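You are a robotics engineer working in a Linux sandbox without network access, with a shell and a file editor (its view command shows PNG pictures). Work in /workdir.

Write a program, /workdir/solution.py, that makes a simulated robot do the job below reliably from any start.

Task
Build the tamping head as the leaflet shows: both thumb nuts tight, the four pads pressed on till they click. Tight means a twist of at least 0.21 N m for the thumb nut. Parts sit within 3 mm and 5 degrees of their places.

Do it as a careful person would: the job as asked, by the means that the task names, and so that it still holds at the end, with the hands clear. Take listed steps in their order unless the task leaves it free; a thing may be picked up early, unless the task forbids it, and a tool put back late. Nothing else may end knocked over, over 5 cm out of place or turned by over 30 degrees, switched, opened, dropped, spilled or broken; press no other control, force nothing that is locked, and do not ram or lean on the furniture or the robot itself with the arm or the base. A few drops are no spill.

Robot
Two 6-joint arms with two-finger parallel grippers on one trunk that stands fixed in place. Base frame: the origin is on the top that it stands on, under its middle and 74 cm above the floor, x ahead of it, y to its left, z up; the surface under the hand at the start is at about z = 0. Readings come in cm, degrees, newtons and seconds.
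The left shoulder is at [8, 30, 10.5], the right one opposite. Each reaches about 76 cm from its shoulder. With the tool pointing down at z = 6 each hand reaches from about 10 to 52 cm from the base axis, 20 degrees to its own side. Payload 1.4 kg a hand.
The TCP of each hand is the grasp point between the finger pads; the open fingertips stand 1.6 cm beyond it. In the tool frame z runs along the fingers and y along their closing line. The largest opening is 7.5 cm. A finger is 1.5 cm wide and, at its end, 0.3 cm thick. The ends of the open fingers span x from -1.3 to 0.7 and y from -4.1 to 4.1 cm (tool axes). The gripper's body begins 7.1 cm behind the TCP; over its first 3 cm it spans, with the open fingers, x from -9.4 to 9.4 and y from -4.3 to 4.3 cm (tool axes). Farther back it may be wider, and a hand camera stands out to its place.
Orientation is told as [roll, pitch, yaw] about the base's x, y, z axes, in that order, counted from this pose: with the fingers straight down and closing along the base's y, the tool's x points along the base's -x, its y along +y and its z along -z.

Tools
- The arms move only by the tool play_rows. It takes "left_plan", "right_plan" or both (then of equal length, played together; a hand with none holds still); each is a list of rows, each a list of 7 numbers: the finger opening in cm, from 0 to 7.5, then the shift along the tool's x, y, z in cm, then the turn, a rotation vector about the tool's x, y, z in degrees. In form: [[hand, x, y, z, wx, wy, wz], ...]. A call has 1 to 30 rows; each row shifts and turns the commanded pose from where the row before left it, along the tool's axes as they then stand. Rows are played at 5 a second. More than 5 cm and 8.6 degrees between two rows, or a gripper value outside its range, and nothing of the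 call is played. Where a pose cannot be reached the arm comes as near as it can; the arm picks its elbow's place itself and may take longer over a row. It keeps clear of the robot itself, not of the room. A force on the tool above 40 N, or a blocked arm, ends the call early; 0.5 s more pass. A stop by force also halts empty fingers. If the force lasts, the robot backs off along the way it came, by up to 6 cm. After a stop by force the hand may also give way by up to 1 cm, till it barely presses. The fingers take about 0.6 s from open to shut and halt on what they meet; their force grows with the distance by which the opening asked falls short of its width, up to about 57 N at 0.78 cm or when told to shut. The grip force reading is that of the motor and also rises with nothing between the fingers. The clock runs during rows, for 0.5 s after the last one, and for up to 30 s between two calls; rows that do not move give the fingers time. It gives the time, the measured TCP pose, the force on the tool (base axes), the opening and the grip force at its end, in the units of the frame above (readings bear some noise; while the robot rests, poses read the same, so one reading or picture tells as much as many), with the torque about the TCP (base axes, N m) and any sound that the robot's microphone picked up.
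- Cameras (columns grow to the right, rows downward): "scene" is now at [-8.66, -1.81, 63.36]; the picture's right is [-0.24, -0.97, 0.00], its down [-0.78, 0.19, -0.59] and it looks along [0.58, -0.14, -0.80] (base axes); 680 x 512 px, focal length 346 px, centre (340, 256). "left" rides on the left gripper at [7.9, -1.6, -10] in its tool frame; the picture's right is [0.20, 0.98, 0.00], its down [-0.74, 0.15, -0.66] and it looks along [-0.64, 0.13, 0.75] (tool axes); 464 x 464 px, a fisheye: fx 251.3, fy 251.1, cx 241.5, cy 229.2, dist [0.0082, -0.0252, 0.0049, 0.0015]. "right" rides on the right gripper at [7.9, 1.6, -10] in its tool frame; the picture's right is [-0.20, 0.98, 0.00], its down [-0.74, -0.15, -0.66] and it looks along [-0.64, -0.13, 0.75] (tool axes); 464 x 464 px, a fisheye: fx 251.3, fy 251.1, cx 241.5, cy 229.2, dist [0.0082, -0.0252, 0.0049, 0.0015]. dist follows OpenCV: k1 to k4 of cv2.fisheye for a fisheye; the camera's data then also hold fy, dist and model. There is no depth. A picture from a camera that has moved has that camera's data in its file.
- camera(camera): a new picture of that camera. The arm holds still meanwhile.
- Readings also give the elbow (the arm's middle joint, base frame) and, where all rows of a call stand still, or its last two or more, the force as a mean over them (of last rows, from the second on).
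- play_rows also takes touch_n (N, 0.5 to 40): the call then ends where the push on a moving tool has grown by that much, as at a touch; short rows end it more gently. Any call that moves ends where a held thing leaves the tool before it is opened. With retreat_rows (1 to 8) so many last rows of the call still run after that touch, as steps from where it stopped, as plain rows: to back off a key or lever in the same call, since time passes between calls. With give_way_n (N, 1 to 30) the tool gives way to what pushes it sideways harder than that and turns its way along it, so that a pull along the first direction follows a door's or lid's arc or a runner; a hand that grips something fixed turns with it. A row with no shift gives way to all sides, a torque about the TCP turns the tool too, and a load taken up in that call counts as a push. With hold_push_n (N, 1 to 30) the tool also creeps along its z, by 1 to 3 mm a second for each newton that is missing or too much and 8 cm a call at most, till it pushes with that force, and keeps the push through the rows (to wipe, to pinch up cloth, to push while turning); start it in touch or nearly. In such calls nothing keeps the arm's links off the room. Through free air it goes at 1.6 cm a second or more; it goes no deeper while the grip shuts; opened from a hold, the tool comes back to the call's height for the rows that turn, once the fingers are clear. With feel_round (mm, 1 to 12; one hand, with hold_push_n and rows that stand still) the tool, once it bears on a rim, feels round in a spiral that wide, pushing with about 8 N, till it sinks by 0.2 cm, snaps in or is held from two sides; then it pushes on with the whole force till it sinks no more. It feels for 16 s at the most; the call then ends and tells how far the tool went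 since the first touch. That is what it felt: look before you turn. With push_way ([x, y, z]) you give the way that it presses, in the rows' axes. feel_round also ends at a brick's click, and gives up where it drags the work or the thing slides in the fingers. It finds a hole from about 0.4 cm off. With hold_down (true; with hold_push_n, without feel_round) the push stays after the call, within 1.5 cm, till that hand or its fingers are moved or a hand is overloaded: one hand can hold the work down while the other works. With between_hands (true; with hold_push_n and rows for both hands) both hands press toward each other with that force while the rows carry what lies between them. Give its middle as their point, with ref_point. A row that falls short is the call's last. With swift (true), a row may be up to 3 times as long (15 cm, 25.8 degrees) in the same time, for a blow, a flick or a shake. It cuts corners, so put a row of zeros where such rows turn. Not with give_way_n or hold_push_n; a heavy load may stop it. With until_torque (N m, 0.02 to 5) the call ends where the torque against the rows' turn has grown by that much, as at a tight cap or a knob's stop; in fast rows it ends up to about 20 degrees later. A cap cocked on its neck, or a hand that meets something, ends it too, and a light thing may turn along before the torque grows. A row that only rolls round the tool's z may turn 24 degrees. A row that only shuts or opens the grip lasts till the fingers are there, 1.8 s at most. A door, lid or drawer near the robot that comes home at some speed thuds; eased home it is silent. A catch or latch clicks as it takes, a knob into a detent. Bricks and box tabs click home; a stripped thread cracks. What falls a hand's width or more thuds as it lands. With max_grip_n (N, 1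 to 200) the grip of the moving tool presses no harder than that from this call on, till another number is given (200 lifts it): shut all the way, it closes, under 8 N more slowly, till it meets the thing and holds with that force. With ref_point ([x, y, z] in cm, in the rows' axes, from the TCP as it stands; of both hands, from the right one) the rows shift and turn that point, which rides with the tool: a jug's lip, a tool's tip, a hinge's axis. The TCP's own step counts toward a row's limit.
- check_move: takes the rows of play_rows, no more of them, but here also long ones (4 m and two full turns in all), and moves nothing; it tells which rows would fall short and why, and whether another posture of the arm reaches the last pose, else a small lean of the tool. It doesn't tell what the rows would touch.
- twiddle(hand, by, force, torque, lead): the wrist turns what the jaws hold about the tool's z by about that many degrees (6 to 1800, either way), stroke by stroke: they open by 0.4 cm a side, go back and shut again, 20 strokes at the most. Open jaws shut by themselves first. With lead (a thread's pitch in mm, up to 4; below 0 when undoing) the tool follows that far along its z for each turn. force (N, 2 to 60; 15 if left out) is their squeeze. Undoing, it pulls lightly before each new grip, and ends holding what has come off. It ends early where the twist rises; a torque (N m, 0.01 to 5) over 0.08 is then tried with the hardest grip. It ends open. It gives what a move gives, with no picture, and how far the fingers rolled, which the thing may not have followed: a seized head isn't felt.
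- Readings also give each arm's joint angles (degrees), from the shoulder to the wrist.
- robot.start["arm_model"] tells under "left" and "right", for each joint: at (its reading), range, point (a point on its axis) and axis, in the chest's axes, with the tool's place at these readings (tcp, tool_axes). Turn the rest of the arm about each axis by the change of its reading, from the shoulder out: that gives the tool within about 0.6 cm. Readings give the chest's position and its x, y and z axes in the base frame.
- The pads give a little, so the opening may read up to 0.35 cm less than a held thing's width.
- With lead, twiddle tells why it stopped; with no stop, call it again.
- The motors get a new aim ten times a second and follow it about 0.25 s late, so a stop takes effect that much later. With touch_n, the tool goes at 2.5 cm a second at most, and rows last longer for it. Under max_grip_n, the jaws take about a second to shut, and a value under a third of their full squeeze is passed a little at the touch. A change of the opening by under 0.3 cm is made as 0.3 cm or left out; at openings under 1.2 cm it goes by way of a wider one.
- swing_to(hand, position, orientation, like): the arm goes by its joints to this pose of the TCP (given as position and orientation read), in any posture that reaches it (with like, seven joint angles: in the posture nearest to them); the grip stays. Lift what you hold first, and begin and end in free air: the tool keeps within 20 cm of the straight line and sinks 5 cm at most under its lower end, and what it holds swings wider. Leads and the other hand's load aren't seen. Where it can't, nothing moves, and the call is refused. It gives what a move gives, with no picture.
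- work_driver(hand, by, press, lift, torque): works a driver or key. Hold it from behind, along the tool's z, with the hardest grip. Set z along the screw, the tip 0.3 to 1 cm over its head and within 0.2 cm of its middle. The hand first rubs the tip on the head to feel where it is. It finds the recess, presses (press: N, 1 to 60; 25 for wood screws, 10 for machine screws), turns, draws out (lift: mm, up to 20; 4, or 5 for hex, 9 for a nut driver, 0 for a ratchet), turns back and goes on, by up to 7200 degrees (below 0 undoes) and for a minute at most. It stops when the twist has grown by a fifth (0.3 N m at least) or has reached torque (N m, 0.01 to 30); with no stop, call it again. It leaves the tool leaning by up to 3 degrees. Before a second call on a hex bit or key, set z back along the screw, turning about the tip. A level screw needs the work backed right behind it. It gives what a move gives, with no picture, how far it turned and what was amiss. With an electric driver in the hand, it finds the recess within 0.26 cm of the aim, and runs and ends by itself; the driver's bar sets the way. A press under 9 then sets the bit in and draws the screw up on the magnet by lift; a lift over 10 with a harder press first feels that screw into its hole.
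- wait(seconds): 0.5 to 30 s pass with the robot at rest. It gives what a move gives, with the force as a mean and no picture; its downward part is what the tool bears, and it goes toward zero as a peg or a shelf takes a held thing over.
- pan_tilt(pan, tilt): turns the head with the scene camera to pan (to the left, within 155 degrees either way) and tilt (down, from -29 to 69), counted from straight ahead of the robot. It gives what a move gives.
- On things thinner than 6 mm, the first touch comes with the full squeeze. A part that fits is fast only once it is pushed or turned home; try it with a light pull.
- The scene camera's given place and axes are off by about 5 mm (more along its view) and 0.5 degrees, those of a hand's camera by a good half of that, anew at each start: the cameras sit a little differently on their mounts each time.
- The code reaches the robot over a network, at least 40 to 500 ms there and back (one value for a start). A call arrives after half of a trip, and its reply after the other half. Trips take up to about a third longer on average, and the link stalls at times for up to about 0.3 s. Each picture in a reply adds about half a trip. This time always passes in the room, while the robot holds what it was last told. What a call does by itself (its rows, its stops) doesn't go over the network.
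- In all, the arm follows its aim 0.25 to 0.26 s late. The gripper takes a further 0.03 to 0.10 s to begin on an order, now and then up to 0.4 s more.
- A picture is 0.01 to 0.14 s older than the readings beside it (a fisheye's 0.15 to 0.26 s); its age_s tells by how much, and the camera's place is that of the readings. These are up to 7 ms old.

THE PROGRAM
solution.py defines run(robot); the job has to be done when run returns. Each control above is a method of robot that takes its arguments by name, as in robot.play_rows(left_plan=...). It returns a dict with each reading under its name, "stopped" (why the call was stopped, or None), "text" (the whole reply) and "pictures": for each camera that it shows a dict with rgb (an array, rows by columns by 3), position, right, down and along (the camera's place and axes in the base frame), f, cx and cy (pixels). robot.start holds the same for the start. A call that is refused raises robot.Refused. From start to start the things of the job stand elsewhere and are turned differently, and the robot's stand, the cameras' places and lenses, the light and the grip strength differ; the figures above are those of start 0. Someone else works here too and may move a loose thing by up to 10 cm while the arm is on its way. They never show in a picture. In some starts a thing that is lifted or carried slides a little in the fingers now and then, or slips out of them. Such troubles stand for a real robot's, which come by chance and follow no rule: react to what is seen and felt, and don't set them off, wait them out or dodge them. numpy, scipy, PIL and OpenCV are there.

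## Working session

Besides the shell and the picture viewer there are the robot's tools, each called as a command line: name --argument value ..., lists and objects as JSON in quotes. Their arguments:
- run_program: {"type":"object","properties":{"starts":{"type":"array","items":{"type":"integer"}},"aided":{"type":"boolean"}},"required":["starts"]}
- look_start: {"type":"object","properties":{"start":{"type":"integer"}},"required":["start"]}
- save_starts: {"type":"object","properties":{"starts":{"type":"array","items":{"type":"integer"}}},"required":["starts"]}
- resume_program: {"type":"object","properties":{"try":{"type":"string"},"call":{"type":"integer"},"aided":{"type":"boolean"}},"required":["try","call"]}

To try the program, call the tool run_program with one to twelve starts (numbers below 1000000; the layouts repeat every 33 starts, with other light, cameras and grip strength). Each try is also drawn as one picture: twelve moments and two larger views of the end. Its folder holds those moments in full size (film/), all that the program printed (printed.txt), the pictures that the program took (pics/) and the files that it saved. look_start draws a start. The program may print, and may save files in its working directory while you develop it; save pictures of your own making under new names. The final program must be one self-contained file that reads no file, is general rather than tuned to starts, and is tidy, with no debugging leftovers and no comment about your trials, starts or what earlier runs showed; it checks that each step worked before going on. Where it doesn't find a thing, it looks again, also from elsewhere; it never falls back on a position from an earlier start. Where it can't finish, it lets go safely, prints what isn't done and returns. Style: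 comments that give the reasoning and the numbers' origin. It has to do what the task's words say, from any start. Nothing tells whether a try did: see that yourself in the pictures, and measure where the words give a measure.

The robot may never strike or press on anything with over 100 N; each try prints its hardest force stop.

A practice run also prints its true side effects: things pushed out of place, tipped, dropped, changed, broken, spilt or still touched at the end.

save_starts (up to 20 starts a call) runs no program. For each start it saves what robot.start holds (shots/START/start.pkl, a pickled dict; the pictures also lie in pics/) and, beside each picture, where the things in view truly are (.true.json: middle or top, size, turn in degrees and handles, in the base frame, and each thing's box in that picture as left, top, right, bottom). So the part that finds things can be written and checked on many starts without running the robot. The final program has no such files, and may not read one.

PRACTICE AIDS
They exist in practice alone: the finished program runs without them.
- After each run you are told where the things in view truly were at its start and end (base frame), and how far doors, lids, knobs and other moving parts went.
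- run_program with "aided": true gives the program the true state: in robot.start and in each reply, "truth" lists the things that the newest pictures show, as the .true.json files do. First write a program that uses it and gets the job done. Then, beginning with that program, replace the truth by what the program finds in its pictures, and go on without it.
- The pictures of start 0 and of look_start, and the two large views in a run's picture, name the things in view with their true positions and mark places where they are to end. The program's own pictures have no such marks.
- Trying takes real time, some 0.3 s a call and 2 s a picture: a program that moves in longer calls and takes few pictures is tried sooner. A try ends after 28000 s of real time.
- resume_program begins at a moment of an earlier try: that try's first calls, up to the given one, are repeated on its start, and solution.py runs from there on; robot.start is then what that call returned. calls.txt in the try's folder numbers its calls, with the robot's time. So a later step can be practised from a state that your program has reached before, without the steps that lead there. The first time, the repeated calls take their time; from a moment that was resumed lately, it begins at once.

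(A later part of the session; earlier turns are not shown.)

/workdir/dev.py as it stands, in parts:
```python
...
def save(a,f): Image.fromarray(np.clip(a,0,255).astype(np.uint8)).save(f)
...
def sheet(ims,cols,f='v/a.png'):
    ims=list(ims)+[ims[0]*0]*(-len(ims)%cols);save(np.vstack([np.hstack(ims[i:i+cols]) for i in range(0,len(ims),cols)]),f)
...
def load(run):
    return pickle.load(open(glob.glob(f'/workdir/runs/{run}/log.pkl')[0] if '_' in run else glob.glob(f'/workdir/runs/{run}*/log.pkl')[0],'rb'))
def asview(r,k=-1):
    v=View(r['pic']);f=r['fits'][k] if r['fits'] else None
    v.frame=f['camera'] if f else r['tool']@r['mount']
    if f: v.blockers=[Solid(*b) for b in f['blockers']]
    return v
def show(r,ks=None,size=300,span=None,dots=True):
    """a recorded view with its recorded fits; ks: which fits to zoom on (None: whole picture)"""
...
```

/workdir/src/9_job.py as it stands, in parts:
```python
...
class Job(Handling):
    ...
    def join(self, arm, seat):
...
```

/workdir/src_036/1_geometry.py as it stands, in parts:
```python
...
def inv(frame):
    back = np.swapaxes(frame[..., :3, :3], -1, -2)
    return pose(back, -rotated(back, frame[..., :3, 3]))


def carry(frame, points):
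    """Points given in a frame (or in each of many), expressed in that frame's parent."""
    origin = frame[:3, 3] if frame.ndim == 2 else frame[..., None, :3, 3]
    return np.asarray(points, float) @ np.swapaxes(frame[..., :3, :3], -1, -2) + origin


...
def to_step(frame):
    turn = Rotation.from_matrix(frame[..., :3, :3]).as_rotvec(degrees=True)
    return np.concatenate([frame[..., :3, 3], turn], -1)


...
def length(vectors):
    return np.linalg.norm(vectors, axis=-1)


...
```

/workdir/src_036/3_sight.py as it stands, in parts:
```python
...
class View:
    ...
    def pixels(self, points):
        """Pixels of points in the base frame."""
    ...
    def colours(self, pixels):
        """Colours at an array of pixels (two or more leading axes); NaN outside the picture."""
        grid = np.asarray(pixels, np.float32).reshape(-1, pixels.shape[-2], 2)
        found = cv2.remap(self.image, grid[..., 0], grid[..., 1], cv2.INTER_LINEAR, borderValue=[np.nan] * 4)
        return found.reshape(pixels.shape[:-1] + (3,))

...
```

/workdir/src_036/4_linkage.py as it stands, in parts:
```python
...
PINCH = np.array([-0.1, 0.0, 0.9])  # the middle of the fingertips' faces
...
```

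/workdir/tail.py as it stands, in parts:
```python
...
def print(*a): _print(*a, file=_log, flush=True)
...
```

View /workdir/v/a.png

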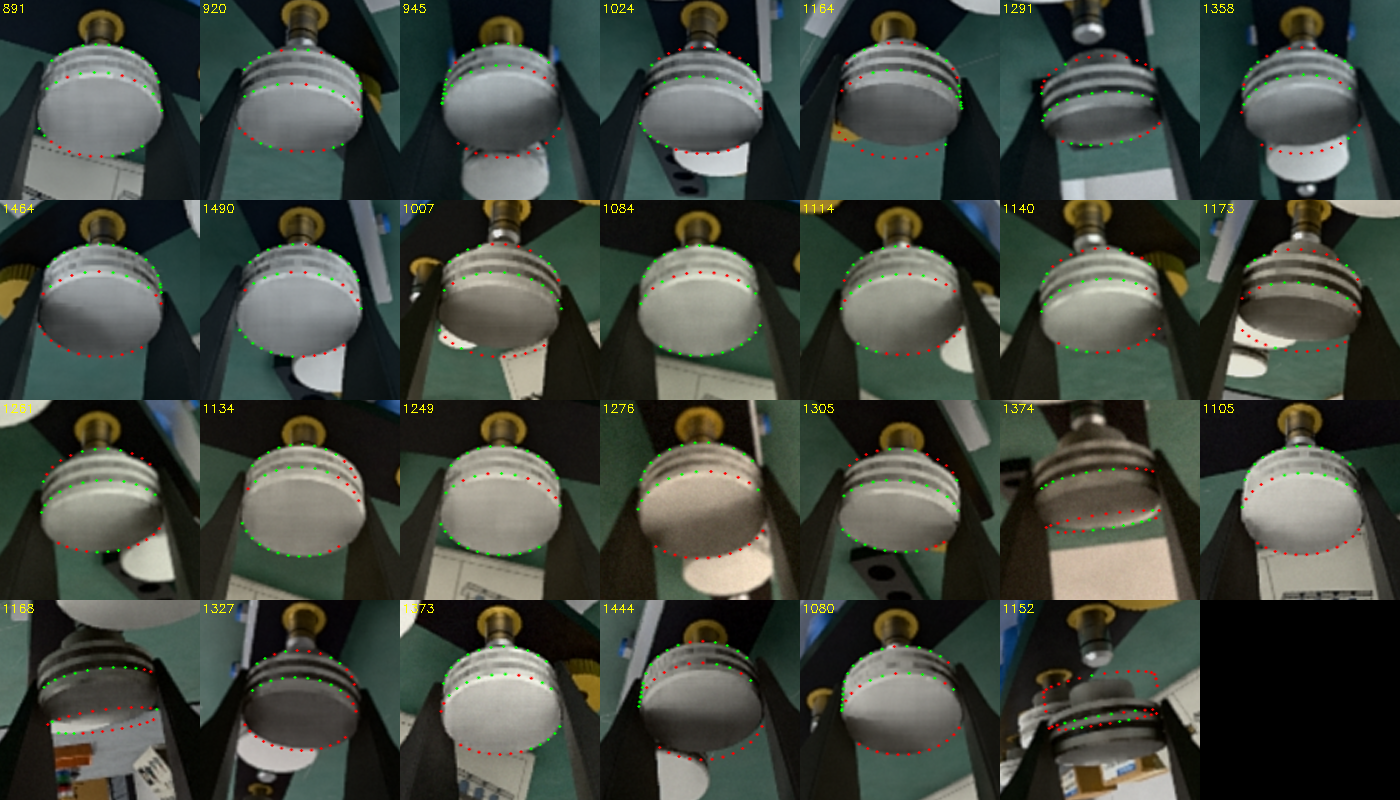

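```bash
cd /workdir && cat > t.py <<'EOF'
from dev import *
cases=[(14,891),(14,1291),(5,1173),(3,1374),(22,1152),(17,1327),(17,1168),(3,1276)]
Ls={}; ims=[]
for s,n in cases:
    L=Ls.setdefault(s,None) or load('038_start%d'%s); Ls[s]=L
    r=[v for v in L['views'] if v['n']==n][-1]
    ims.append(show(r,[[i for i,f in enumerate(r['fits']) if f['name']=='pad_outline'][-1]],400,130,False))
sheet(ims,4)
EOF
python3 t.py; cat src/3_sight.py
```

```text
# ---------------------------------------------------------------------------- pictures

MAT_GREEN = 94  # the mat's green in a well exposed picture
EDGE_NOISE = 0.9  # px; well above the scatter, as neighbouring samples share their errors


def deviations(*sizes):
    return np.diag(np.square(sizes))


class View:
    """A picture with its lens, its brightness evened out by that of the green mat."""

    def __init__(self, picture):
        self.frame = pose(squared_up([picture['right'], picture['down'], picture['along']]), picture['position'])
        self.focal = np.array([picture['f'], picture.get('fy', picture['f'])])
        self.centre = np.array([picture['cx'], picture['cy']]) - 0.5
        self.fisheye = picture.get('dist')
        self.blockers = []  # solids in the base frame that may stand in the way
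        image = np.asarray(picture['rgb'], np.float32)
        red, green, blue = cv2.split(cv2.blur(image, (5, 5)) + 1)
        mat = (green > red + 10) & (green > 1.12 * red) & (green > 0.95 * blue)
        self.image = image * float(np.clip(MAT_GREEN / np.median(green[mat]), 0.8, 1.35)) if mat.sum() > 500 else image

    def bend(self, angle):
        square, k = angle ** 2, self.fisheye
        return 1 + square * (k[0] + square * (k[1] + square * (k[2] + square * k[3])))

    def pixels(self, points):
        """Pixels of points in the base frame."""
        local = carry(inv(self.frame), points)
        if self.fisheye is None:
            return local[..., :2] / np.maximum(local[..., 2:], 1e-3) * self.focal + self.centre
        off = length(local[..., :2]) + 1e-9
        angle = np.arctan2(off, local[..., 2])
        scale = angle * self.bend(np.minimum(angle, 1.3)) / off
        return local[..., :2] * scale[..., None] * self.focal + self.centre

    def on_level(self, pixels, z):
        """Where the rays of these pixels meet the height z (far away if they never do)."""
        flat = (np.asarray(pixels, float) - self.centre) / self.focal
        forward = np.ones(flat.shape[:-1])
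        if self.fisheye is not None:
            angle = off = length(flat) + 1e-9
            for _ in range(6):
                angle = off / self.bend(angle)
            flat, forward = flat * (np.sin(angle) / off)[..., None], np.cos(angle)
        ray = np.concatenate([flat, forward[..., None]], -1) @ self.frame[:3, :3].T
        return self.eye + ray * (z - self.eye[2]) / np.minimum(ray[..., 2:], -1e-3)

    @property
    def eye(self):
        return self.frame[:3, 3]

    def shows(self, points, border=4):
        pixels = self.pixels(points)
        inside = ((pixels > border) & (pixels < np.array(self.image.shape[1::-1]) - border)).all(-1)
        if self.fisheye is not None:  # the lens's image circle ends 62 degrees off its axis
            inside &= length(pixels - self.centre) < 268 - border
        return inside & ~hidden(self.blockers, self.eye, points)

    def colours(self, pixels):
        """Colours at an array of pixels (two or more leading axes); NaN outside the picture."""
        grid = np.asarray(pixels, np.float32).reshape(-1, pixels.shape[-2], 2)
        found = cv2.remap(self.image, grid[..., 0], grid[..., 1], cv2.INTER_LINEAR, borderValue=[np.nan] * 4)
        return found.reshape(pixels.shape[:-1] + (3,))

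    def visible(self, frame, outline):
        edges = outline(carry(inv(frame), self.eye))
        return edges[self.shows(carry(frame, edges[:, :3]))]

    def drawn(self, frame, edges):
        """The pixels of an outline's samples, and their outward normals in the picture."""
        pixels = self.pixels(carry(frame, edges[:, :3]))
        along = self.pixels(carry(frame, edges[:, :3] + 0.01 * edges[:, 3:6])) - pixels
        out = self.pixels(carry(frame, edges[:, :3] + 0.01 * edges[:, 6:9])) - pixels
        normals = along[:, ::-1] * (1, -1) / (length(along)[:, None] + 1e-12)
        return pixels, normals * np.sign((normals * out).sum(1))[:, None]

    def rates(self, frame, points):
        """How the pixels of points move with a step of their frame: points x 2 x 6."""
        pixels = self.pixels(carry(frame, points))
        return np.stack([(self.pixels(carry(frame @ to_pose(step), points)) - pixels) / 1e-3
                         for step in np.eye(6) * 1e-3], -1)

    def edges_near(self, pixels, normals, colours, reach):
        """For each sample the edge of its colour within reach: its pixel and its strength."""
        steps = np.arange(-reach - 1.5, reach + 1.51, 0.5)
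        across = pixels[:, None] + steps[:, None] * normals[:, None]
        aside = (normals[:, ::-1] * (0.8, -0.8))[:, None]
        profile = sum(self.colours(across + k * aside) for k in (-1, 0, 1)) / 3
        change = np.nan_to_num(profile[:, :-4] - profile[:, 4:])
        drop = (change * colours[:, None]).sum(-1)
        steps, each = steps[2:-2], np.arange(len(pixels))
        peaks = drop[:, 1:-1] * (drop[:, 1:-1] >= drop[:, :-2]) * (drop[:, 1:-1] > drop[:, 2:])
        best = np.argmax(peaks * np.exp(-0.5 * (steps[1:-1] / reach) ** 2), 1) + 1
        before, top, after = (drop[each, best + k] for k in (-1, 0, 1))
        offset = steps[best] + np.clip(0.25 * (before - after) / np.minimum(before - 2 * top + after, -1e-6), -0.5, 0.5)
        return pixels + offset[:, None] * normals, peaks[each, best - 1]

    def search(self, frame, outline, spread):
        """Coarse to fine, the pose whose outline meets the most edges. spread is the covariance
        of the step, in its own frame, that takes frame to the true pose."""
        root, reach, strayed = np.linalg.cholesky(spread), np.inf, np.zeros(6)
        while reach > 2.3:
            edges = self.visible(frame, outline)
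            if len(edges) < 8:
                break
            edges = edges[np.linspace(0, len(edges) - 1, min(len(edges), 120)).astype(int)]
            pixels, normals = self.drawn(frame, edges)
            rates = self.rates(frame, edges[:, :3]) @ root
            squares, axes = np.linalg.eigh(np.einsum('npk,npl->kl', rates, rates) / len(edges))
            sizes = np.sqrt(np.maximum(squares, 1e-9))  # px for one deviation along each axis
            widths = np.minimum(3 * sizes, reach)
            gauge = 1.5  # half the px between tries, widened till there are few enough of them
            while np.prod(2 * np.round(widths / gauge / 2) + 1) > 15000:
                gauge *= 1.1
            counts = np.round(widths / gauge / 2)
            grid = np.meshgrid(*(np.arange(-n, n + 1) * 2 * gauge / size for n, size in zip(counts, sizes)))
            steps = np.stack(grid, -1).reshape(-1, 6) @ axes.T
            moved = pixels + (steps @ rates.reshape(-1, 6).T).reshape(len(steps), -1, 2)
            change = self.colours(moved - 1.3 * gauge * normals) - self.colours(moved + 1.3 * gauge * normals)
            score = np.clip(np.nan_to_num(np.einsum('snc,nc->sn', change, edges[:, 9:])), -1, 2.5).mean(1)
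            best = steps[np.argmax(score - 0.012 * ((strayed + steps) ** 2).sum(1))]
            frame, strayed, reach = frame @ to_pose(root @ best), strayed + best, min(reach / 2, 3 * gauge) * (gauge > 1.5)
        return frame

    def find(self, expected, outline, spread):
        return self.fit(expected, outline, spread, self.search(expected, outline, spread), (6, 4, 3, 2, 2))

    def fit(self, expected, outline, spread, start=None, reaches=(4, 3, 2, 2)):
        """Fits an outline to the picture's edges, held towards expected by spread."""
        prior = np.linalg.inv(spread)
        frame = expected if start is None else start
        edges = self.visible(frame, outline)
        if len(edges) < 8:
            return Fit(expected, spread, 0, 0.0)
        for reach in reaches:
            pixels, normals = self.drawn(frame, edges)
            found, strength = self.edges_near(pixels, normals, edges[:, 9:], reach)
            rates = np.einsum('npk,np->nk', self.rates(frame, edges[:, :3]), normals)
            for power in (1, 1, 2, 2):
                miss = ((found - self.pixels(carry(frame, edges[:, :3]))) * normals).sum(1)
                weight = np.clip(strength - 0.7, 0, 1) / (1 + (miss / (0.35 * reach)) ** 2) ** power / EDGE_NOISE ** 2
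                knowledge = prior + rates.T @ (rates * weight[:, None])
                pull = rates.T @ (weight * miss) - prior @ to_step(inv(expected) @ frame)
                frame = frame @ to_pose(np.linalg.solve(knowledge, pull))
        met = (strength > 1) & (abs(miss) < 1)
        return Fit(frame, np.linalg.inv(knowledge), met.sum(), met.mean())


class Fit:
    """A fitted pose, its covariance, and how many (and what share) of the samples met an edge."""

    def __init__(self, frame, covariance, count, share):
        self.frame, self.covariance, self.count, self.share = frame, covariance, count, share

    def good(self, share=0.5, count=15):
        return bool(self.share >= share and self.count >= count)
```

View /workdir/v/a.png

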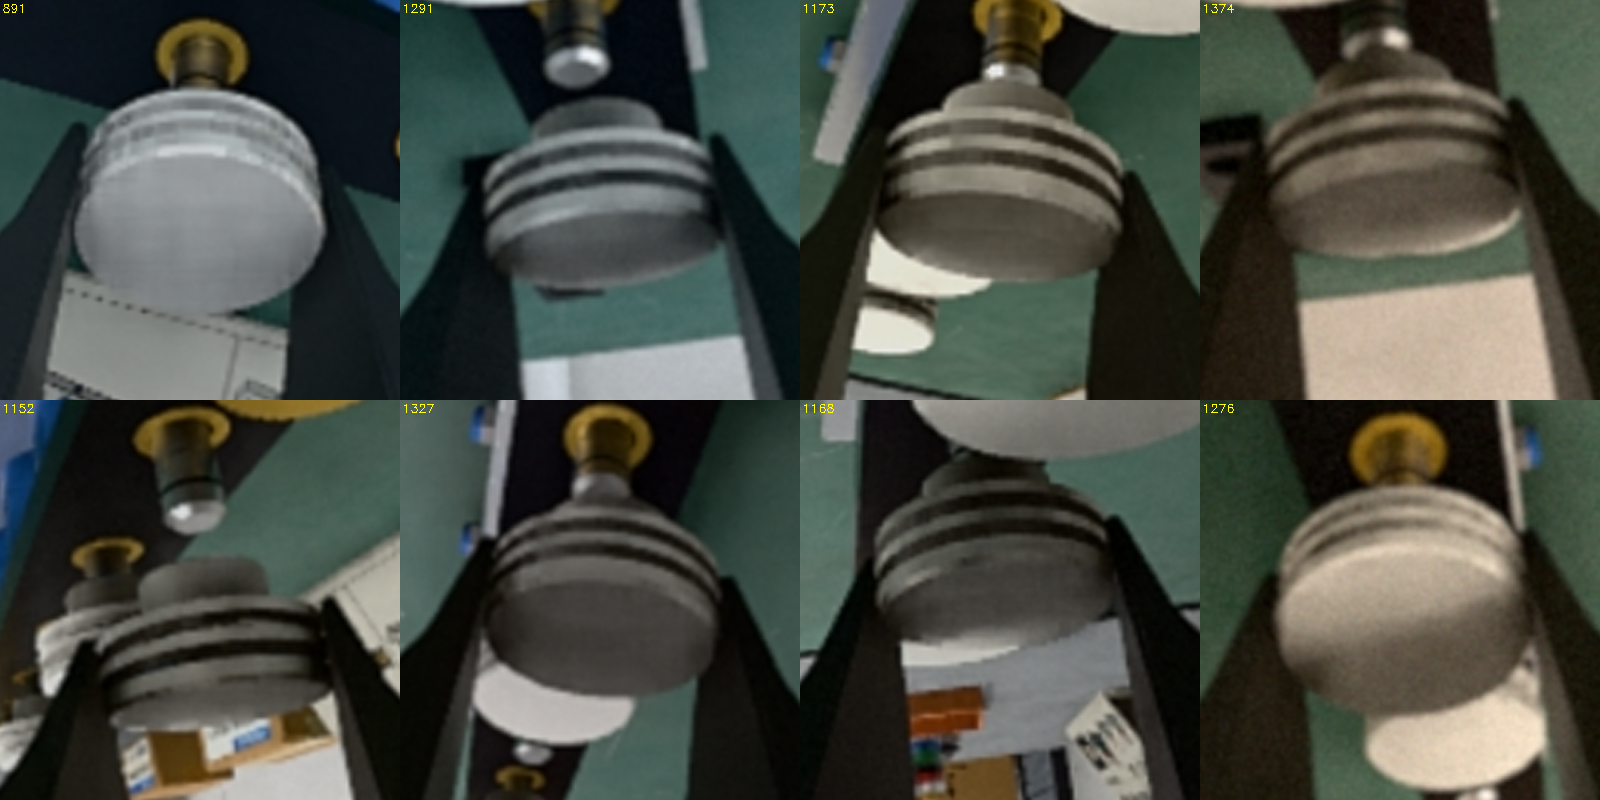

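```bash
cd /workdir && cat src/6_belief.py && cat > t.py <<'EOF'
from dev import *
P=[];ims=[]
for s in (14,5,3,17,22):
    L=load('038_start%d'%s); V=L['views']
    for i,r in enumerate(V):
        F=[f for f in r['fits'] if f['name']=='pad_outline']
        if len(F)==1 and r['held'] is None and i+1<len(V) and V[i+1]['held'] and V[i+1]['held'][0]=='pad' and F[0]['share']>.6:
            v=asview(r,[k for k,f in enumerate(r['fits']) if f is F[0]][0]); fr=F[0]['frame']; e=carry(inv(fr),v.eye)
            el=np.degrees(np.arctan2(e[2]-1.8,length(e[:2])-2.1)); a=np.arctan2(e[1],e[0])+np.radians(np.linspace(-25,25,15)); z=np.arange(0,3.2,.025)
            pts=np.stack([2.1*np.cos(a)[:,None]+0*z,2.1*np.sin(a)[:,None]+0*z,z+0*a[:,None]],-1)
            prof=v.colours(v.pixels(carry(fr,pts))).mean(0); P.append((el,s,r['n'],prof,F[0]['share']))
P.sort(key=lambda p:p[0])
z=np.arange(0,3.2,.025)
for el,s,n,prof,sh in P:
    g=prof[:,0]; d=np.gradient(cv2.GaussianBlur(g[:,None],(0,0),1)[:,0])
    pk=[(z[i],d[i]) for i in range(1,len(z)-1) if abs(d[i])>1.2 and abs(d[i])>=abs(d[i-1]) and abs(d[i])>abs(d[i+1])]
    print(s,n,'el %.0f sh %.2f'%(el,sh),' '.join('%.2f%+.0f'%p for p in pk))
    ims.append(cv2.resize(np.clip(prof[::-1,None],0,255).astype(np.uint8),(40,512),interpolation=cv2.INTER_NEAREST))
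save(np.hstack(ims),'v/a.png')
EOF
python3 t.py
```

```text
# ---------------------------------------------------------------------------- calibration

def finger_outline(side, opening):
    """The fingers' edges as the hand's camera sees them against the mat, on the tool's plane x = 0.4."""
    near = [(3.17, -2.91), (3.48, 0.16), (3.71, 1.35), (3.95, 1.7), (4.08, 1.52), (4.45, -0.56), (4.55, -1.07),
            (5.32, -2.92)]
    far = [(-5.37, -2.71), (-4.66, -1.0), (-4.16, 1.77), (-3.87, 1.57), (-3.69, 1.27), (-3.18, 0.17), (-2.63, -1.91),
           (-2.42, -2.81)]
    edges = []
    for corners in near, far:
        points = np.c_[np.full(8, 0.4), corners]
        points[:, 1] -= np.sign(points[:, 1]) * (WIDE_OPEN - opening) / 2
        edges += [straight(a, b, np.cross(X, unit(b - a)), DARK, 0.2) for a, b in zip(points, points[1:])]
    mirror = (1, 1, 1) if side == 'right' else (1, -1, 1)
    return np.vstack(edges) * np.r_[mirror * 3, 1, 1, 1]


# What the arm's model leaves unexplained from one posture to the next, as a step of the camera.
UNEXPLAINED = deviations(0.05, 0.05, 0.05, 0.12, 0.12, 0.12)


class SeeingArm(Arm):
    """An arm that learns its errors, and where the manifold stands for it, with a Kalman filter."""

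    def __init__(self, robot, side):
        self.state = np.zeros(6 + len(ARM_SPREAD))  # a step of the manifold, then the arm's errors
        self.spread = deviations(*[1e-3] * 6, *ARM_SPREAD)
        self.manifold = None
        self.calibrated = False
        super().__init__(robot, side, self.state[6:])

    def look(self):
        view = View(self.robot.camera(camera=self.side)['pictures'][self.side])
        view.frame = self.tool @ self.mount
        view.blockers = self.in_the_way()
        return view

    def in_the_way(self):
        return [solid.at(self.tool) for solid in finger_solids(self.gap) + [PALM]]

    def loosen(self, distance, angle):
        """The manifold may have slid on the mat by about so much."""
        self.spread[:6, :6] += deviations(distance, distance, 0, 0, 0, angle)

    def rates(self, frame, in_hand=False):
        """How a thing seems to step, in its own frame, with each unknown of the arm."""
        errors = np.eye(len(ARM_SPREAD)) * 1e-3
        joints = self.joints + self.error(self.reading, errors) * (not in_hand)
        footings = np.array([self.footing(self.errors + error * (not in_hand)) for error in errors])
        mounts = self.mount @ np.array([to_pose(error[12:18]) for error in errors])
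        cameras = footings @ self.stated.place(joints) @ mounts
        return np.c_[np.zeros((6, 6)), to_step(inv(frame) @ self.tool @ self.mount @ inv(cameras) @ frame).T / 1e-3]

    def doubt(self, frame, rates, in_hand=False):
        """The covariance of where a thing seems to be."""
        camera = inv(frame) @ self.tool @ self.mount
        lever = to_step(camera @ np.array([to_pose(step) for step in np.eye(6) * 1e-3]) @ inv(camera)).T / 1e-3
        return rates @ self.spread @ rates.T + lever @ UNEXPLAINED @ lever.T * (0.1 if in_hand else 1)

    def learn(self, expected, fit, rates, doubt):
        gain = self.spread @ rates.T @ np.linalg.inv(doubt)
        self.state += gain @ to_step(inv(expected) @ fit.frame)
        self.spread -= gain @ (doubt - fit.covariance) @ gain.T
        self.spread = (self.spread + self.spread.T) / 2
        self.manifold = self.manifold @ to_pose(self.state[:6])
        self.state[:6] = 0
        self.linkage = self.stated.moved(self.footing(self.errors))

    def sight_fingers(self, view):
        """The open fingers in the picture tell how the camera sits on the hand."""
        tool, blockers, view.blockers = self.tool, view.blockers, []
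        rates = self.rates(tool, True)
        doubt = self.doubt(tool, rates, True) + deviations(0.04, 0.03, 0.04, 0.3, 0.3, 0.3)
        fit = view.find(tool, lambda eye: finger_outline(self.side, self.gap), doubt)
        view.blockers = blockers
        if fit.good(0.6):
            self.learn(tool, fit, rates, doubt)
            view.frame = self.tool @ self.mount
        return fit.good(0.6)

    def sight_manifold(self, view, outline):
        """Learns from the manifold in the picture. Returns its pose as seen from this posture, or None."""
        rates = self.rates(self.manifold)
        rates[:, :6] = np.eye(6)
        spread = self.spread.copy()
        for distance, angle, share in (0.02, 0.04, 0.5), (0.7, 2, 0.55):  # it may have been nudged
            self.loosen(distance, angle)
            doubt = self.doubt(self.manifold, rates)
            fit = view.find(self.manifold, outline, doubt)
            if fit.good(share, 35):
                break
        else:
            self.spread = spread
            return None
        seen = inv(view.frame) @ fit.frame
        self.learn(self.manifold, fit, rates, doubt)
        view.frame = self.tool @ self.mount
        return view.frame @ seen

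    def sight(self, view, frame, outline, spread, in_hand=False):
        """Fits a thing that lies within spread of frame."""
        return view.find(frame, outline, spread + self.doubt(frame, self.rates(frame, in_hand), in_hand))

14 1281 el 29 sh 0.64 1.18+11 1.43-5 1.68+6 1.93-8 2.18+8 2.48+12 2.65-7
5 1161 el 30 sh 0.62 0.40-1 0.83+3 1.18+20 1.40-7 1.68+14 1.88-13 2.15+13 2.45+13 2.58-3 3.12-1
17 1157 el 31 sh 0.70 0.33-2 0.78+2 1.18+16 1.43-7 1.70+4 1.93-5 2.20+9 2.48+9 2.65-5 3.12-1
5 1253 el 40 sh 0.93 0.65-2 1.18+14 1.58-2 1.73+2 1.95-3 2.23+3 2.50+10 2.73-1
5 1129 el 40 sh 0.93 0.55-2 1.18+14 1.43-4 1.70+4 1.93-2 2.20+5 2.50+7 2.68-2
14 1350 el 40 sh 0.66 1.18+9 1.45-2 1.70+2 1.93-5 2.18+7 2.48+8 2.70-1
3 1296 el 40 sh 0.96 1.00+6 1.20+15 1.43-4 1.70+6 1.93-6 2.23+3 2.50+9 2.68-2
17 1123 el 41 sh 0.93 0.48-2 0.65-2 1.18+18 1.40-1 1.53-1 1.70+2 2.00-4 2.23+4 2.48+12
5 997 el 41 sh 0.88 1.18+18 1.40-7 1.70+5 1.90-3 2.18+5 2.45+12
14 907 el 41 sh 0.96 1.20+16 1.70+3 1.93-3 2.23+4 2.50+12 2.68-5
14 1015 el 41 sh 0.93 0.48-1 1.20+16 1.40-4 1.70+5 1.93-6 2.18+5 2.48+13 2.65-2 3.08-1
17 1314 el 41 sh 0.77 1.18+13 1.43-8 1.70+6 1.93-5 2.20+6 2.48+7 2.68-3
22 1099 el 41 sh 0.82 0.48-1 1.18+14 1.40-1 1.88-2 2.20+3 2.48+11
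5 973 el 41 sh 0.95 0.48-1 1.20+15 1.70+3 1.93-6 2.20+5 2.50+14 2.68-3
3 1335 el 42 sh 0.93 0.48-1 0.68-1 1.18+14 1.73+1 1.93-3 2.23+4 2.48+9
14 1152 el 42 sh 0.91 0.62-1 1.20+17 1.43-3 1.70+5 1.93-6 2.20+5 2.48+11
3 1124 el 50 sh 0.96 1.18+14 1.93-2 2.23+2 2.50+9 2.73-4
5 1075 el 51 sh 0.96 1.18+15 2.23-2 2.50+8 2.73-3
5 1102 el 51 sh 0.95 1.18+14 1.50+1 1.70-2 2.50+10 2.73-3
14 937 el 51 sh 0.89 1.20+11 1.70+2 2.48+10 2.73-2
3 1239 el 51 sh 0.93 1.20+12 1.93-2 2.18+1 2.48+12
14 1451 el 52 sh 0.88 1.18+13 1.62-1 2.48+10 2.70-2
17 1435 el 52 sh 0.66 0.23-2 0.48-1 1.20+10 1.70+2 1.95-4 2.20+4 2.50+12
22 1071 el 52 sh 0.82 1.23+11 1.45-3 1.68+2 1.88-2 1.98-2 2.20+4 2.48+10 2.75-2
17 1097 el 52 sh 0.86 0.75-2 1.20+16 1.73-3 1.93+4 2.20-3 2.50+7
14 1481 el 52 sh 0.98 1.18+16 2.23+1 2.48+7 2.73-3
14 882 el 52 sh 1.00 1.20+19 2.50+12 2.73-3
3 1268 el 53 sh 0.95 1.18+11 2.23+1 2.48+11
17 1361 el 53 sh 0.91 1.18+16 1.93-3 2.23+5 2.50+4 2.70-2
```

View /workdir/v/a.png

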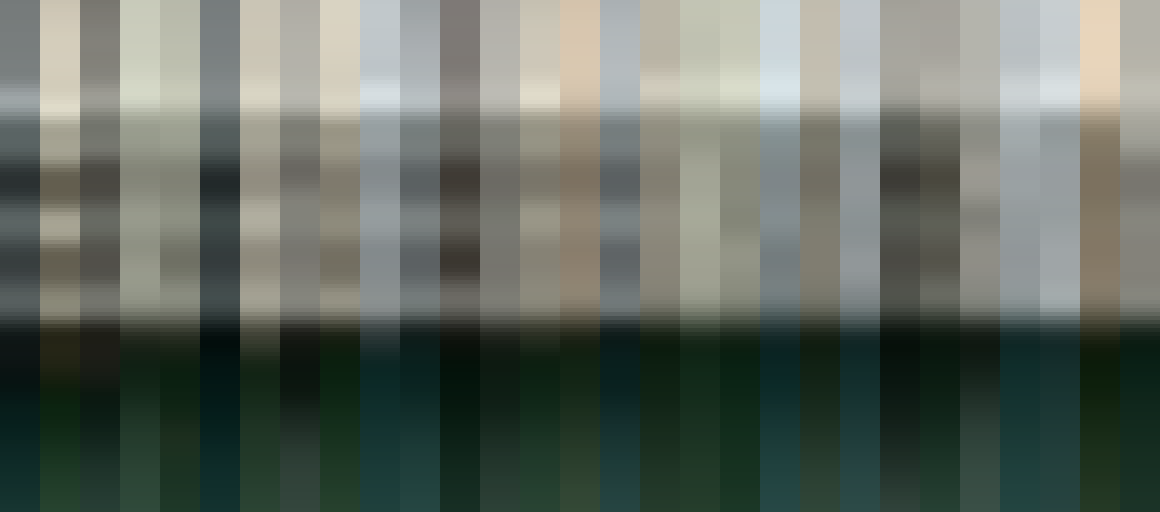

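```bash
cd /workdir && cat > t.py <<'EOF'
from dev import *
import os
for run in sorted(glob.glob('runs/03[268]_start*')):
    if not os.path.exists(run+'/log.pkl'): continue
    L=load(run[5:]); V=L['views']; prev=None; out=[]
    for r in V:
        if not r['held']: prev=None; continue
        k=r['held'][0]; F=[f for f in r['fits'] if f['name']==KINDS_[k]] if 0 else [f for f in r['fits'] if f['name'].split('_')[0] in k and f['name']!='outline']
        F=[f for f in F if length(f['expected'][:3,3]-(r['tool']@r['held'][1])[:3,3])<.01]
        if not F or k=='pad': continue
        f=F[-1]; st=to_step(inv(f['expected'])@f['frame']); pin=carry(inv(r['held'][1]),PINCH)
        mv=carry(inv(f['expected'])@f['frame'],pin)-pin; R=r['held'][1][:3,:3]
        if length(mv)>.2 or length(st[3:])>2.5: out.append('%s@%d%s tool mv %s rot %s z%.2f sh%.2f'%(k[-4:],r['n'],'' if prev else '(first)',R@mv,R@st[3:],mv[2],f['share']))
        prev=r
    for o in out: print(run[5:],o)
EOF
python3 t.py | head -90
```

```text
032_start1 rrel@120 tool mv [ 0.39 -0.01  0.14] rot [-0.01  3.04 -0.  ] z-0.36 sh0.83
032_start1  rod@226(first) tool mv [ 0.09 -0.03 -0.18] rot [ 0.12  0.53 -0.06] z0.16 sh0.77
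032_start1  rod@230 tool mv [ 0.12 -0.01 -0.18] rot [ 0.05 -0.72 -0.02] z0.15 sh0.90
032_start10  rod@256(first) tool mv [-0.3  -0.02 -0.32] rot [ 0.16 -0.65 -0.13] z0.41 sh0.94
032_start13  rod@220(first) tool mv [ 0.09  0.03 -0.23] rot [-0.16  0.91  0.21] z0.12 sh0.88
032_start15 rrel@109(first) tool mv [ 0.06  0.02 -0.26] rot [0.04 0.81 0.01] z0.24 sh1.00
032_start17 rrel@137(first) tool mv [ 0.63 -0.04 -0.5 ] rot [ 0.12 -1.81 -0.04] z0.50 sh0.76
032_start2  rod@193(first) tool mv [-0.4  -0.02 -0.36] rot [ 0.09 -2.53 -0.05] z0.47 sh0.78
032_start2  rod@197 tool mv [ 0.03  0.01 -0.44] rot [-0.11  1.6   0.06] z0.41 sh0.92
032_start2  rod@266 tool mv [ 0.04 -0.01 -0.26] rot [ 0.    0.96 -0.02] z0.17 sh0.74
032_start22 rrel@72(first) tool mv [ 0.06 -0.01 -0.36] rot [-0.07  1.03  0.02] z0.34 sh1.00
032_start22  rod@191(first) tool mv [ 0.11 -0.01 -0.22] rot [ 0.06  0.17 -0.02] z0.19 sh0.98
032_start22  rod@270(first) tool mv [ 0.02 -0.01 -0.49] rot [ 0.08  2.36 -0.04] z0.45 sh0.88
032_start22  rod@275 tool mv [ 0.12  0.01 -0.27] rot [-0.03 -0.37  0.04] z0.20 sh0.86
032_start24 rrel@65 tool mv [ 0.14 -0.04  0.21] rot [ 0.04  1.   -0.04] z-0.23 sh0.79
032_start24  rod@202 tool mv [-0.1  -0.01 -0.17] rot [ 0.03  2.37 -0.03] z0.20 sh0.85
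032_start5  rod@285 tool mv [-0.17 -0.01 -0.16] rot [ 0.05  2.42 -0.03] z0.20 sh0.83
032_start7 rrel@111(first) tool mv [ 0.06  0.01 -0.35] rot [-0.09  1.57  0.06] z0.33 sh1.00
036_start1 late@631 tool mv [-0.01  0.   -0.04] rot [-0.05  2.75  0.23] z0.04 sh0.62
036_start13  rod@222(first) tool mv [ 0.1   0.04 -0.25] rot [-0.17  0.9   0.24] z0.12 sh0.86
036_start9 rrel@140 tool mv [-0.21 -0.01  0.18] rot [ 0.    1.68 -0.01] z0.00 sh1.00
038_start13 rrel@88 tool mv [ 0.13 -0.02  0.16] rot [-0.04  0.88 -0.01] z-0.18 sh0.85
038_start13 rrel@116 tool mv [ 0.06 -0.02  0.48] rot [-0.07 -0.05 -0.02] z-0.49 sh0.78
038_start13  rod@218(first) tool mv [ 0.02  0.03 -0.24] rot [-0.15  0.72  0.21] z0.16 sh0.88
038_start13  rod@247(first) tool mv [-0.03  0.02 -0.26] rot [-0.09  0.68  0.13] z0.22 sh0.88
038_start13  rod@299(first) tool mv [ 0.13  0.07 -0.15] rot [-0.16 -1.75  0.67] z-0.07 sh0.77
038_start13  nut@421(first) tool mv [-0.06  0.03  0.45] rot [-0.02  9.27  0.02] z-0.46 sh0.63
038_start13  nut@424 tool mv [ 0.22 -0.   -0.49] rot [0.01 9.44 0.  ] z0.49 sh0.59
038_start13  nut@426 tool mv [-0.32  0.03  0.14] rot [0.02 6.98 0.03] z-0.09 sh0.55
038_start14  rod@172 tool mv [0.16 0.01 0.16] rot [-0.15  0.31  0.09] z-0.21 sh0.83
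038_start14  rod@235(first) tool mv [ 0.07  0.01 -0.24] rot [-0.06  1.07  0.07] z0.14 sh0.85
038_start14  rod@274(first) tool mv [ 0.12  0.02 -0.21] rot [-0.08 -1.87  0.21] z0.00 sh0.88
038_start22  nut@378(first) tool mv [ 0.13 -0.01  0.19] rot [-0.01  3.71 -0.01] z-0.23 sh0.51
038_start22  nut@384 tool mv [-0.26  0.    0.35] rot [-0.01  3.39  0.02] z0.01 sh0.37
038_start5  rod@266 tool mv [-0.22 -0.04 -0.43] rot [ 0.16  4.99 -0.11] z0.48 sh0.60
038_start5  rod@268 tool mv [0.1  0.   0.26] rot [-0.03 -2.59  0.02] z-0.28 sh0.83
038_start9  rod@206(first) tool mv [ 0.03 -0.01 -0.22] rot [ 0.1  -0.78 -0.06] z0.20 sh0.91
038_start9  rod@298(first) tool mv [ 0.08 -0.02 -0.27] rot [ 0.03 -1.9  -0.09] z0.07 sh0.84
038_start9  rod@323(first) tool mv [ 0.24 -0.02 -0.02] rot [ 0.04 -1.95 -0.12] z-0.21 sh0.83
```

```bash
cd /workdir && cat > t.py <<'EOF'
from dev import *
cases=[(22,1172),(22,1182),(14,371),(14,381),(14,394),(13,450),(13,486),(13,494),(13,504),(17,1393),(17,1428),(13,426)]
Ls={}; ims=[]
for s,n in cases:
    L=Ls.setdefault(s,None) or load('038_start%d'%s); Ls[s]=L
    V=[v for v in L['views'] if v['n']<=n]
    r=V[-2] if n!=426 else V[-1]
    print(s,n,r['n'],r['side'],'lean %.0f'%np.degrees(np.arccos(-r['tool'][2,2])),[(f['name'],f['count'],round(f['share'],2),to_step(inv(f['expected'])@f['frame'])[:3],f['frame'][:3,3]) for f in r['fits']][:2])
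    ks=[i for i,f in enumerate(r['fits']) if f['name'][:3] in('pad','nut')]
    ims.append(show(r,ks[-1:] or None,330,160))
sheet(ims,4)
EOF
python3 t.py
```

```text
22 1172 1169 right lean 56 [('pad_outline', np.int64(18), np.float64(0.35), array([-0.11, -0.72,  0.44]), array([ 75.19, -38.57,   0.64]))]
22 1182 1179 right lean 56 [('pad_outline', np.int64(11), np.float64(0.21), array([0.29, 1.26, 0.29]), array([ 75.49, -36.58,   0.51]))]
14 371 368 left lean 10 []
14 381 378 left lean 1 []
14 394 391 right lean 1 []
13 450 447 right lean 10 [('nut_outline', np.int64(25), np.float64(0.45), array([-0.01, -0.01, -0.04]), array([14.55,  4.09, -0.06]))]
13 486 483 left lean 22 [('nut_outline', np.int64(26), np.float64(0.46), array([ 0.06, -0.05, -0.1 ]), array([14.26,  3.82, -0.27]))]
13 494 491 left lean 10 [('nut_outline', np.int64(27), np.float64(0.48), array([-0.1 ,  0.19, -0.1 ]), array([14.29,  3.75, -0.28]))]
13 504 501 left lean 8 [('nut_outline', np.int64(24), np.float64(0.43), array([-0.08, -0.03, -0.05]), array([14.32,  3.71, -0.25]))]
17 1393 1390 right lean 40 [('pad_outline', np.int64(23), np.float64(0.41), array([-0.09,  0.16,  0.01]), array([ 67.94, -43.07,   0.03]))]
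17 1428 1425 right lean 22 [('pad_outline', np.int64(27), np.float64(0.48), array([ 0.01, -0.03, -0.01]), array([ 34.79, -40.15,   0.08]))]
13 426 426 left lean 8 [('nut_outline', np.int64(12), np.float64(0.32), array([ 0.16, -0.2 ,  0.07]), array([28.71,  3.01, 10.72])), ('nut_outline', np.int64(21), np.float64(0.55), array([ 0.14, -0.12, -0.06]), array([28.66,  2.95, 10.59]))]
```

View /workdir/v/a.png

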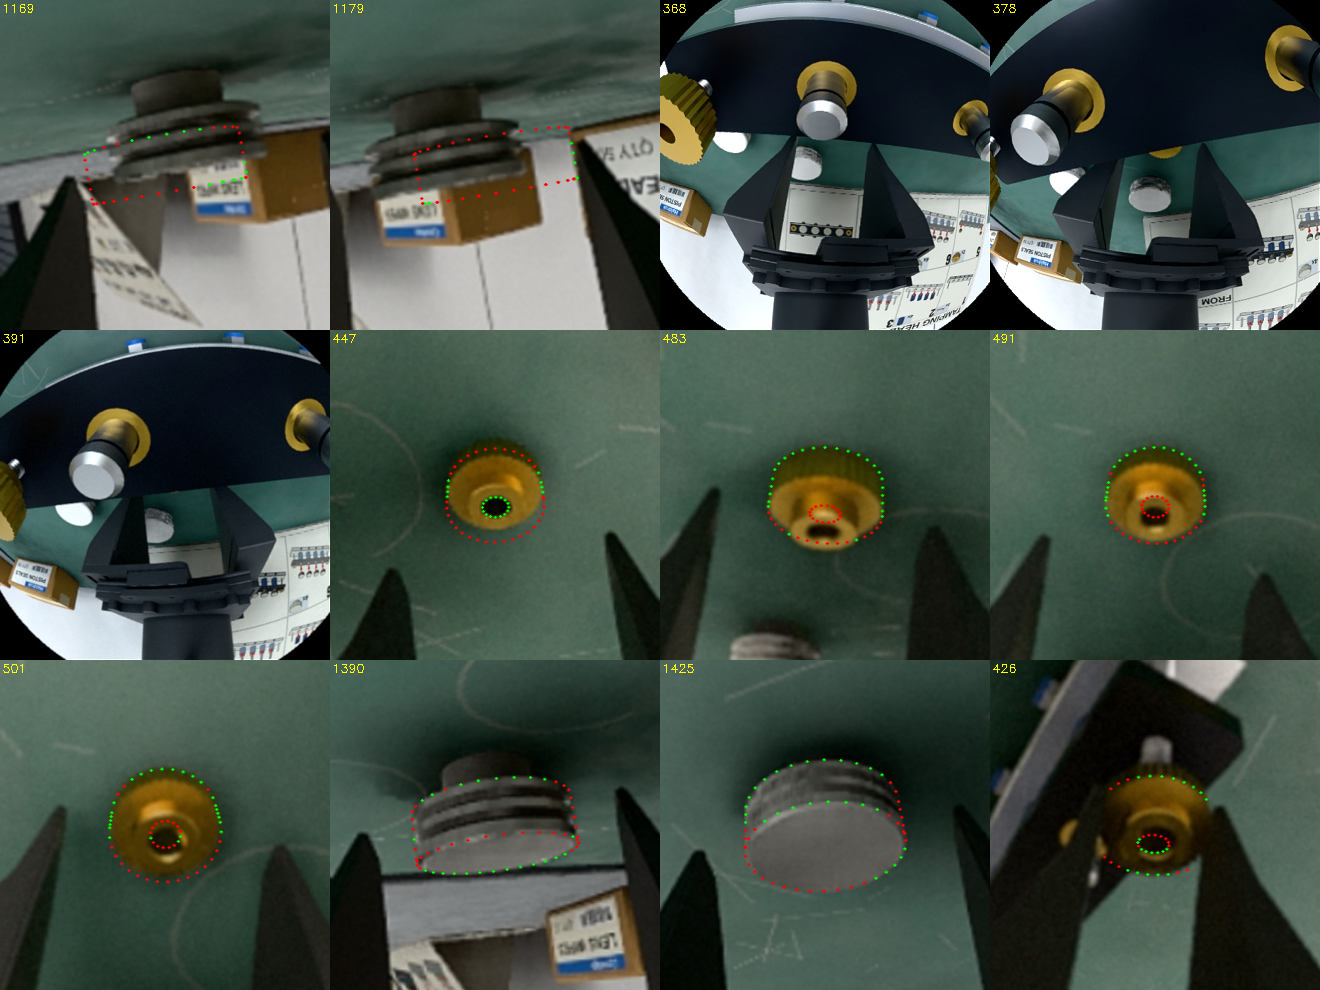

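```bash
cd /workdir && grep -B9 -A3 "TROUBLE.*slipped out" runs/038_start9/log.txt runs/038_start13/log.txt | cut -d/ -f2- | sed 's/log.txt.//' | cut -c1-260
```

```text
038_start9/  sink [ 0.07 -0.1   1.33 -0.15 -0.43  0.02]
038_start9/  sink [ 0.1  -0.05  0.35  0.05 -0.38  0.  ]
038_start9/  sink [ 0.06 -0.01  0.18  0.03 -0.28  0.1 ]
038_start9/  sink [ 0.08  0.01  0.18  0.03 -0.28  0.1 ]
038_start9/  inspect True [-0.01 -0.02  0.06  0.22 -0.34  0.  ] 0.92 23
038_start9/MARK rod2 call 229
038_start9/plan piston rod 2.2 left [56.19 18.7 ] 20 3.0
038_start9/  picked [-0.05  0.05 -0.02  0.76 -0.33  0.  ] 1.09 243
038_start9/  held [ 0.03 -0.01 -0.04 -0.05 -0.33  0.  ] 0.98 51
038_start9/TROUBLE a piston rod has slipped out of the hand 246 ~~~~~~~~~~~~~~~^^^^^
038_start9/MARK trouble246 call 246
038_start9/Trying again, as a piston rod has slipped out of the hand.
038_start9/survey None [] [('leaflet', 54.0, -3.0), ('piston holder', 66.0, 29.0), ('carton', 30.0, -43.0), ('carton', -25.0, -47.0), ('carton', 12.0, -58.0)]
--
038_start9/  dip [0. 0.] [-0.08  0.05] z -0.90 press 0.23 [0.65 1.   0.02] 276
038_start9/  sink [ 0.02 -0.06  2.36 -0.01 -0.24 -0.08]
038_start9/  sink [ 0.01 -0.    1.03 -0.11 -0.22 -0.03]
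038_start9/  sink [ 0.08 -0.05 -0.01 -0.21 -0.34  0.02]
038_start9/  inspect True [-0.01 -0.01  0.01 -0.03 -0.12  0.  ] 0.85 22
038_start9/MARK rod1 call 283
038_start9/plan piston rod 7.2 left [75.5 41. ] 60 [20. -6.  0.]
038_start9/  picked [ 0.15 -0.06  0.18  0.75 -0.13 -0.08] 1.09 297
038_start9/  held [-0.06 -0.03  0.07 -0.09 -1.9   0.02] 0.84 43
038_start9/TROUBLE a piston rod has slipped out of the hand 300 ~~~~~~~~~~~~~~~^^^^^
038_start9/MARK trouble300 call 300
038_start9/Trying again, as a piston rod has slipped out of the hand.
038_start9/survey None [] [('leaflet', 54.0, -3.0), ('piston holder', 67.0, 29.0), ('carton', 30.0, -43.0), ('carton', -25.0, -47.0), ('carton', 12.0, -58.0)]
--
038_start13/  sink [ 0.03  0.    2.5  -0.24  0.15  0.08]
038_start13/  sink [ 0.06  0.02  1.55 -0.06 -0.39  0.08]
038_start13/  sink [-0.01  0.03  0.28  0.08 -0.03  0.01]
038_start13/  sink [ 0.03  0.01  0.1   0.08 -0.03  0.01]
038_start13/  inspect True [-0.04 -0.01  0.07 -0.1  -0.53  0.  ] 0.80 20
038_start13/MARK rod3 call 179
038_start13/plan piston rod 3.3 left [56.75 52.5 ] 30 -3.0
038_start13/  picked [-0.13  0.1  -0.19  0.16 -0.18  0.09] 1.09 191
038_start13/  held [-0.23 -0.12  0.12 -0.69  1.17 -0.05] 0.85 44
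038_start13/TROUBLE a piston rod has slipped out of the hand 194 ~~~~~~~~~~~~~~~^^^^^
038_start13/MARK trouble194 call 194
038_start13/Trying again, as a piston rod has slipped out of the hand.
038_start13/survey None [] [('leaflet', 49.0, -3.0), ('piston holder', 66.0, 29.0), ('carton', 30.0, -42.0), ('carton', -26.0, -46.0)]
--
038_start13/  dip [-0.18  0.06] [-0.21  0.23] z -1.30 press -0.31 [-0.44  0.82 -0.16] 377
038_start13/  sink [ 0.11 -0.02  0.54 -0.21 -0.16 -0.05]
038_start13/  sink [ 0.13 -0.02  0.3  -0.14 -0.81 -0.08]
038_start13/  sink [ 0.07  0.02  0.1  -0.12 -0.68  0.01]
038_start13/  inspect True [ 0.07 -0.    0.01 -0.22  0.12 -0.08] 1.00 170
038_start13/MARK ate0 call 384
038_start13/plan thumb nut 4.1 right [14.6  -0.97] 10 -13.8
038_start13/  picked [ 0.09 -0.01  0.15  0.03  0.33 -0.08] 2.85 394
038_start13/  held [ 0.02 -0.03 -0.03 -0.01 -0.02  0.03] 1.00 38
038_start13/TROUBLE a thumb nut has slipped out of the hand 397 ~~~~~~~~~~~~~~~^^^^^
038_start13/MARK trouble397 call 397
038_start13/Trying again, as a thumb nut has slipped out of the hand.
038_start13/survey None [] [('leaflet', 50.0, -4.0), ('piston holder', 66.0, 29.0), ('carton', 30.0, -42.0), ('carton', -26.0, -46.0)]
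```

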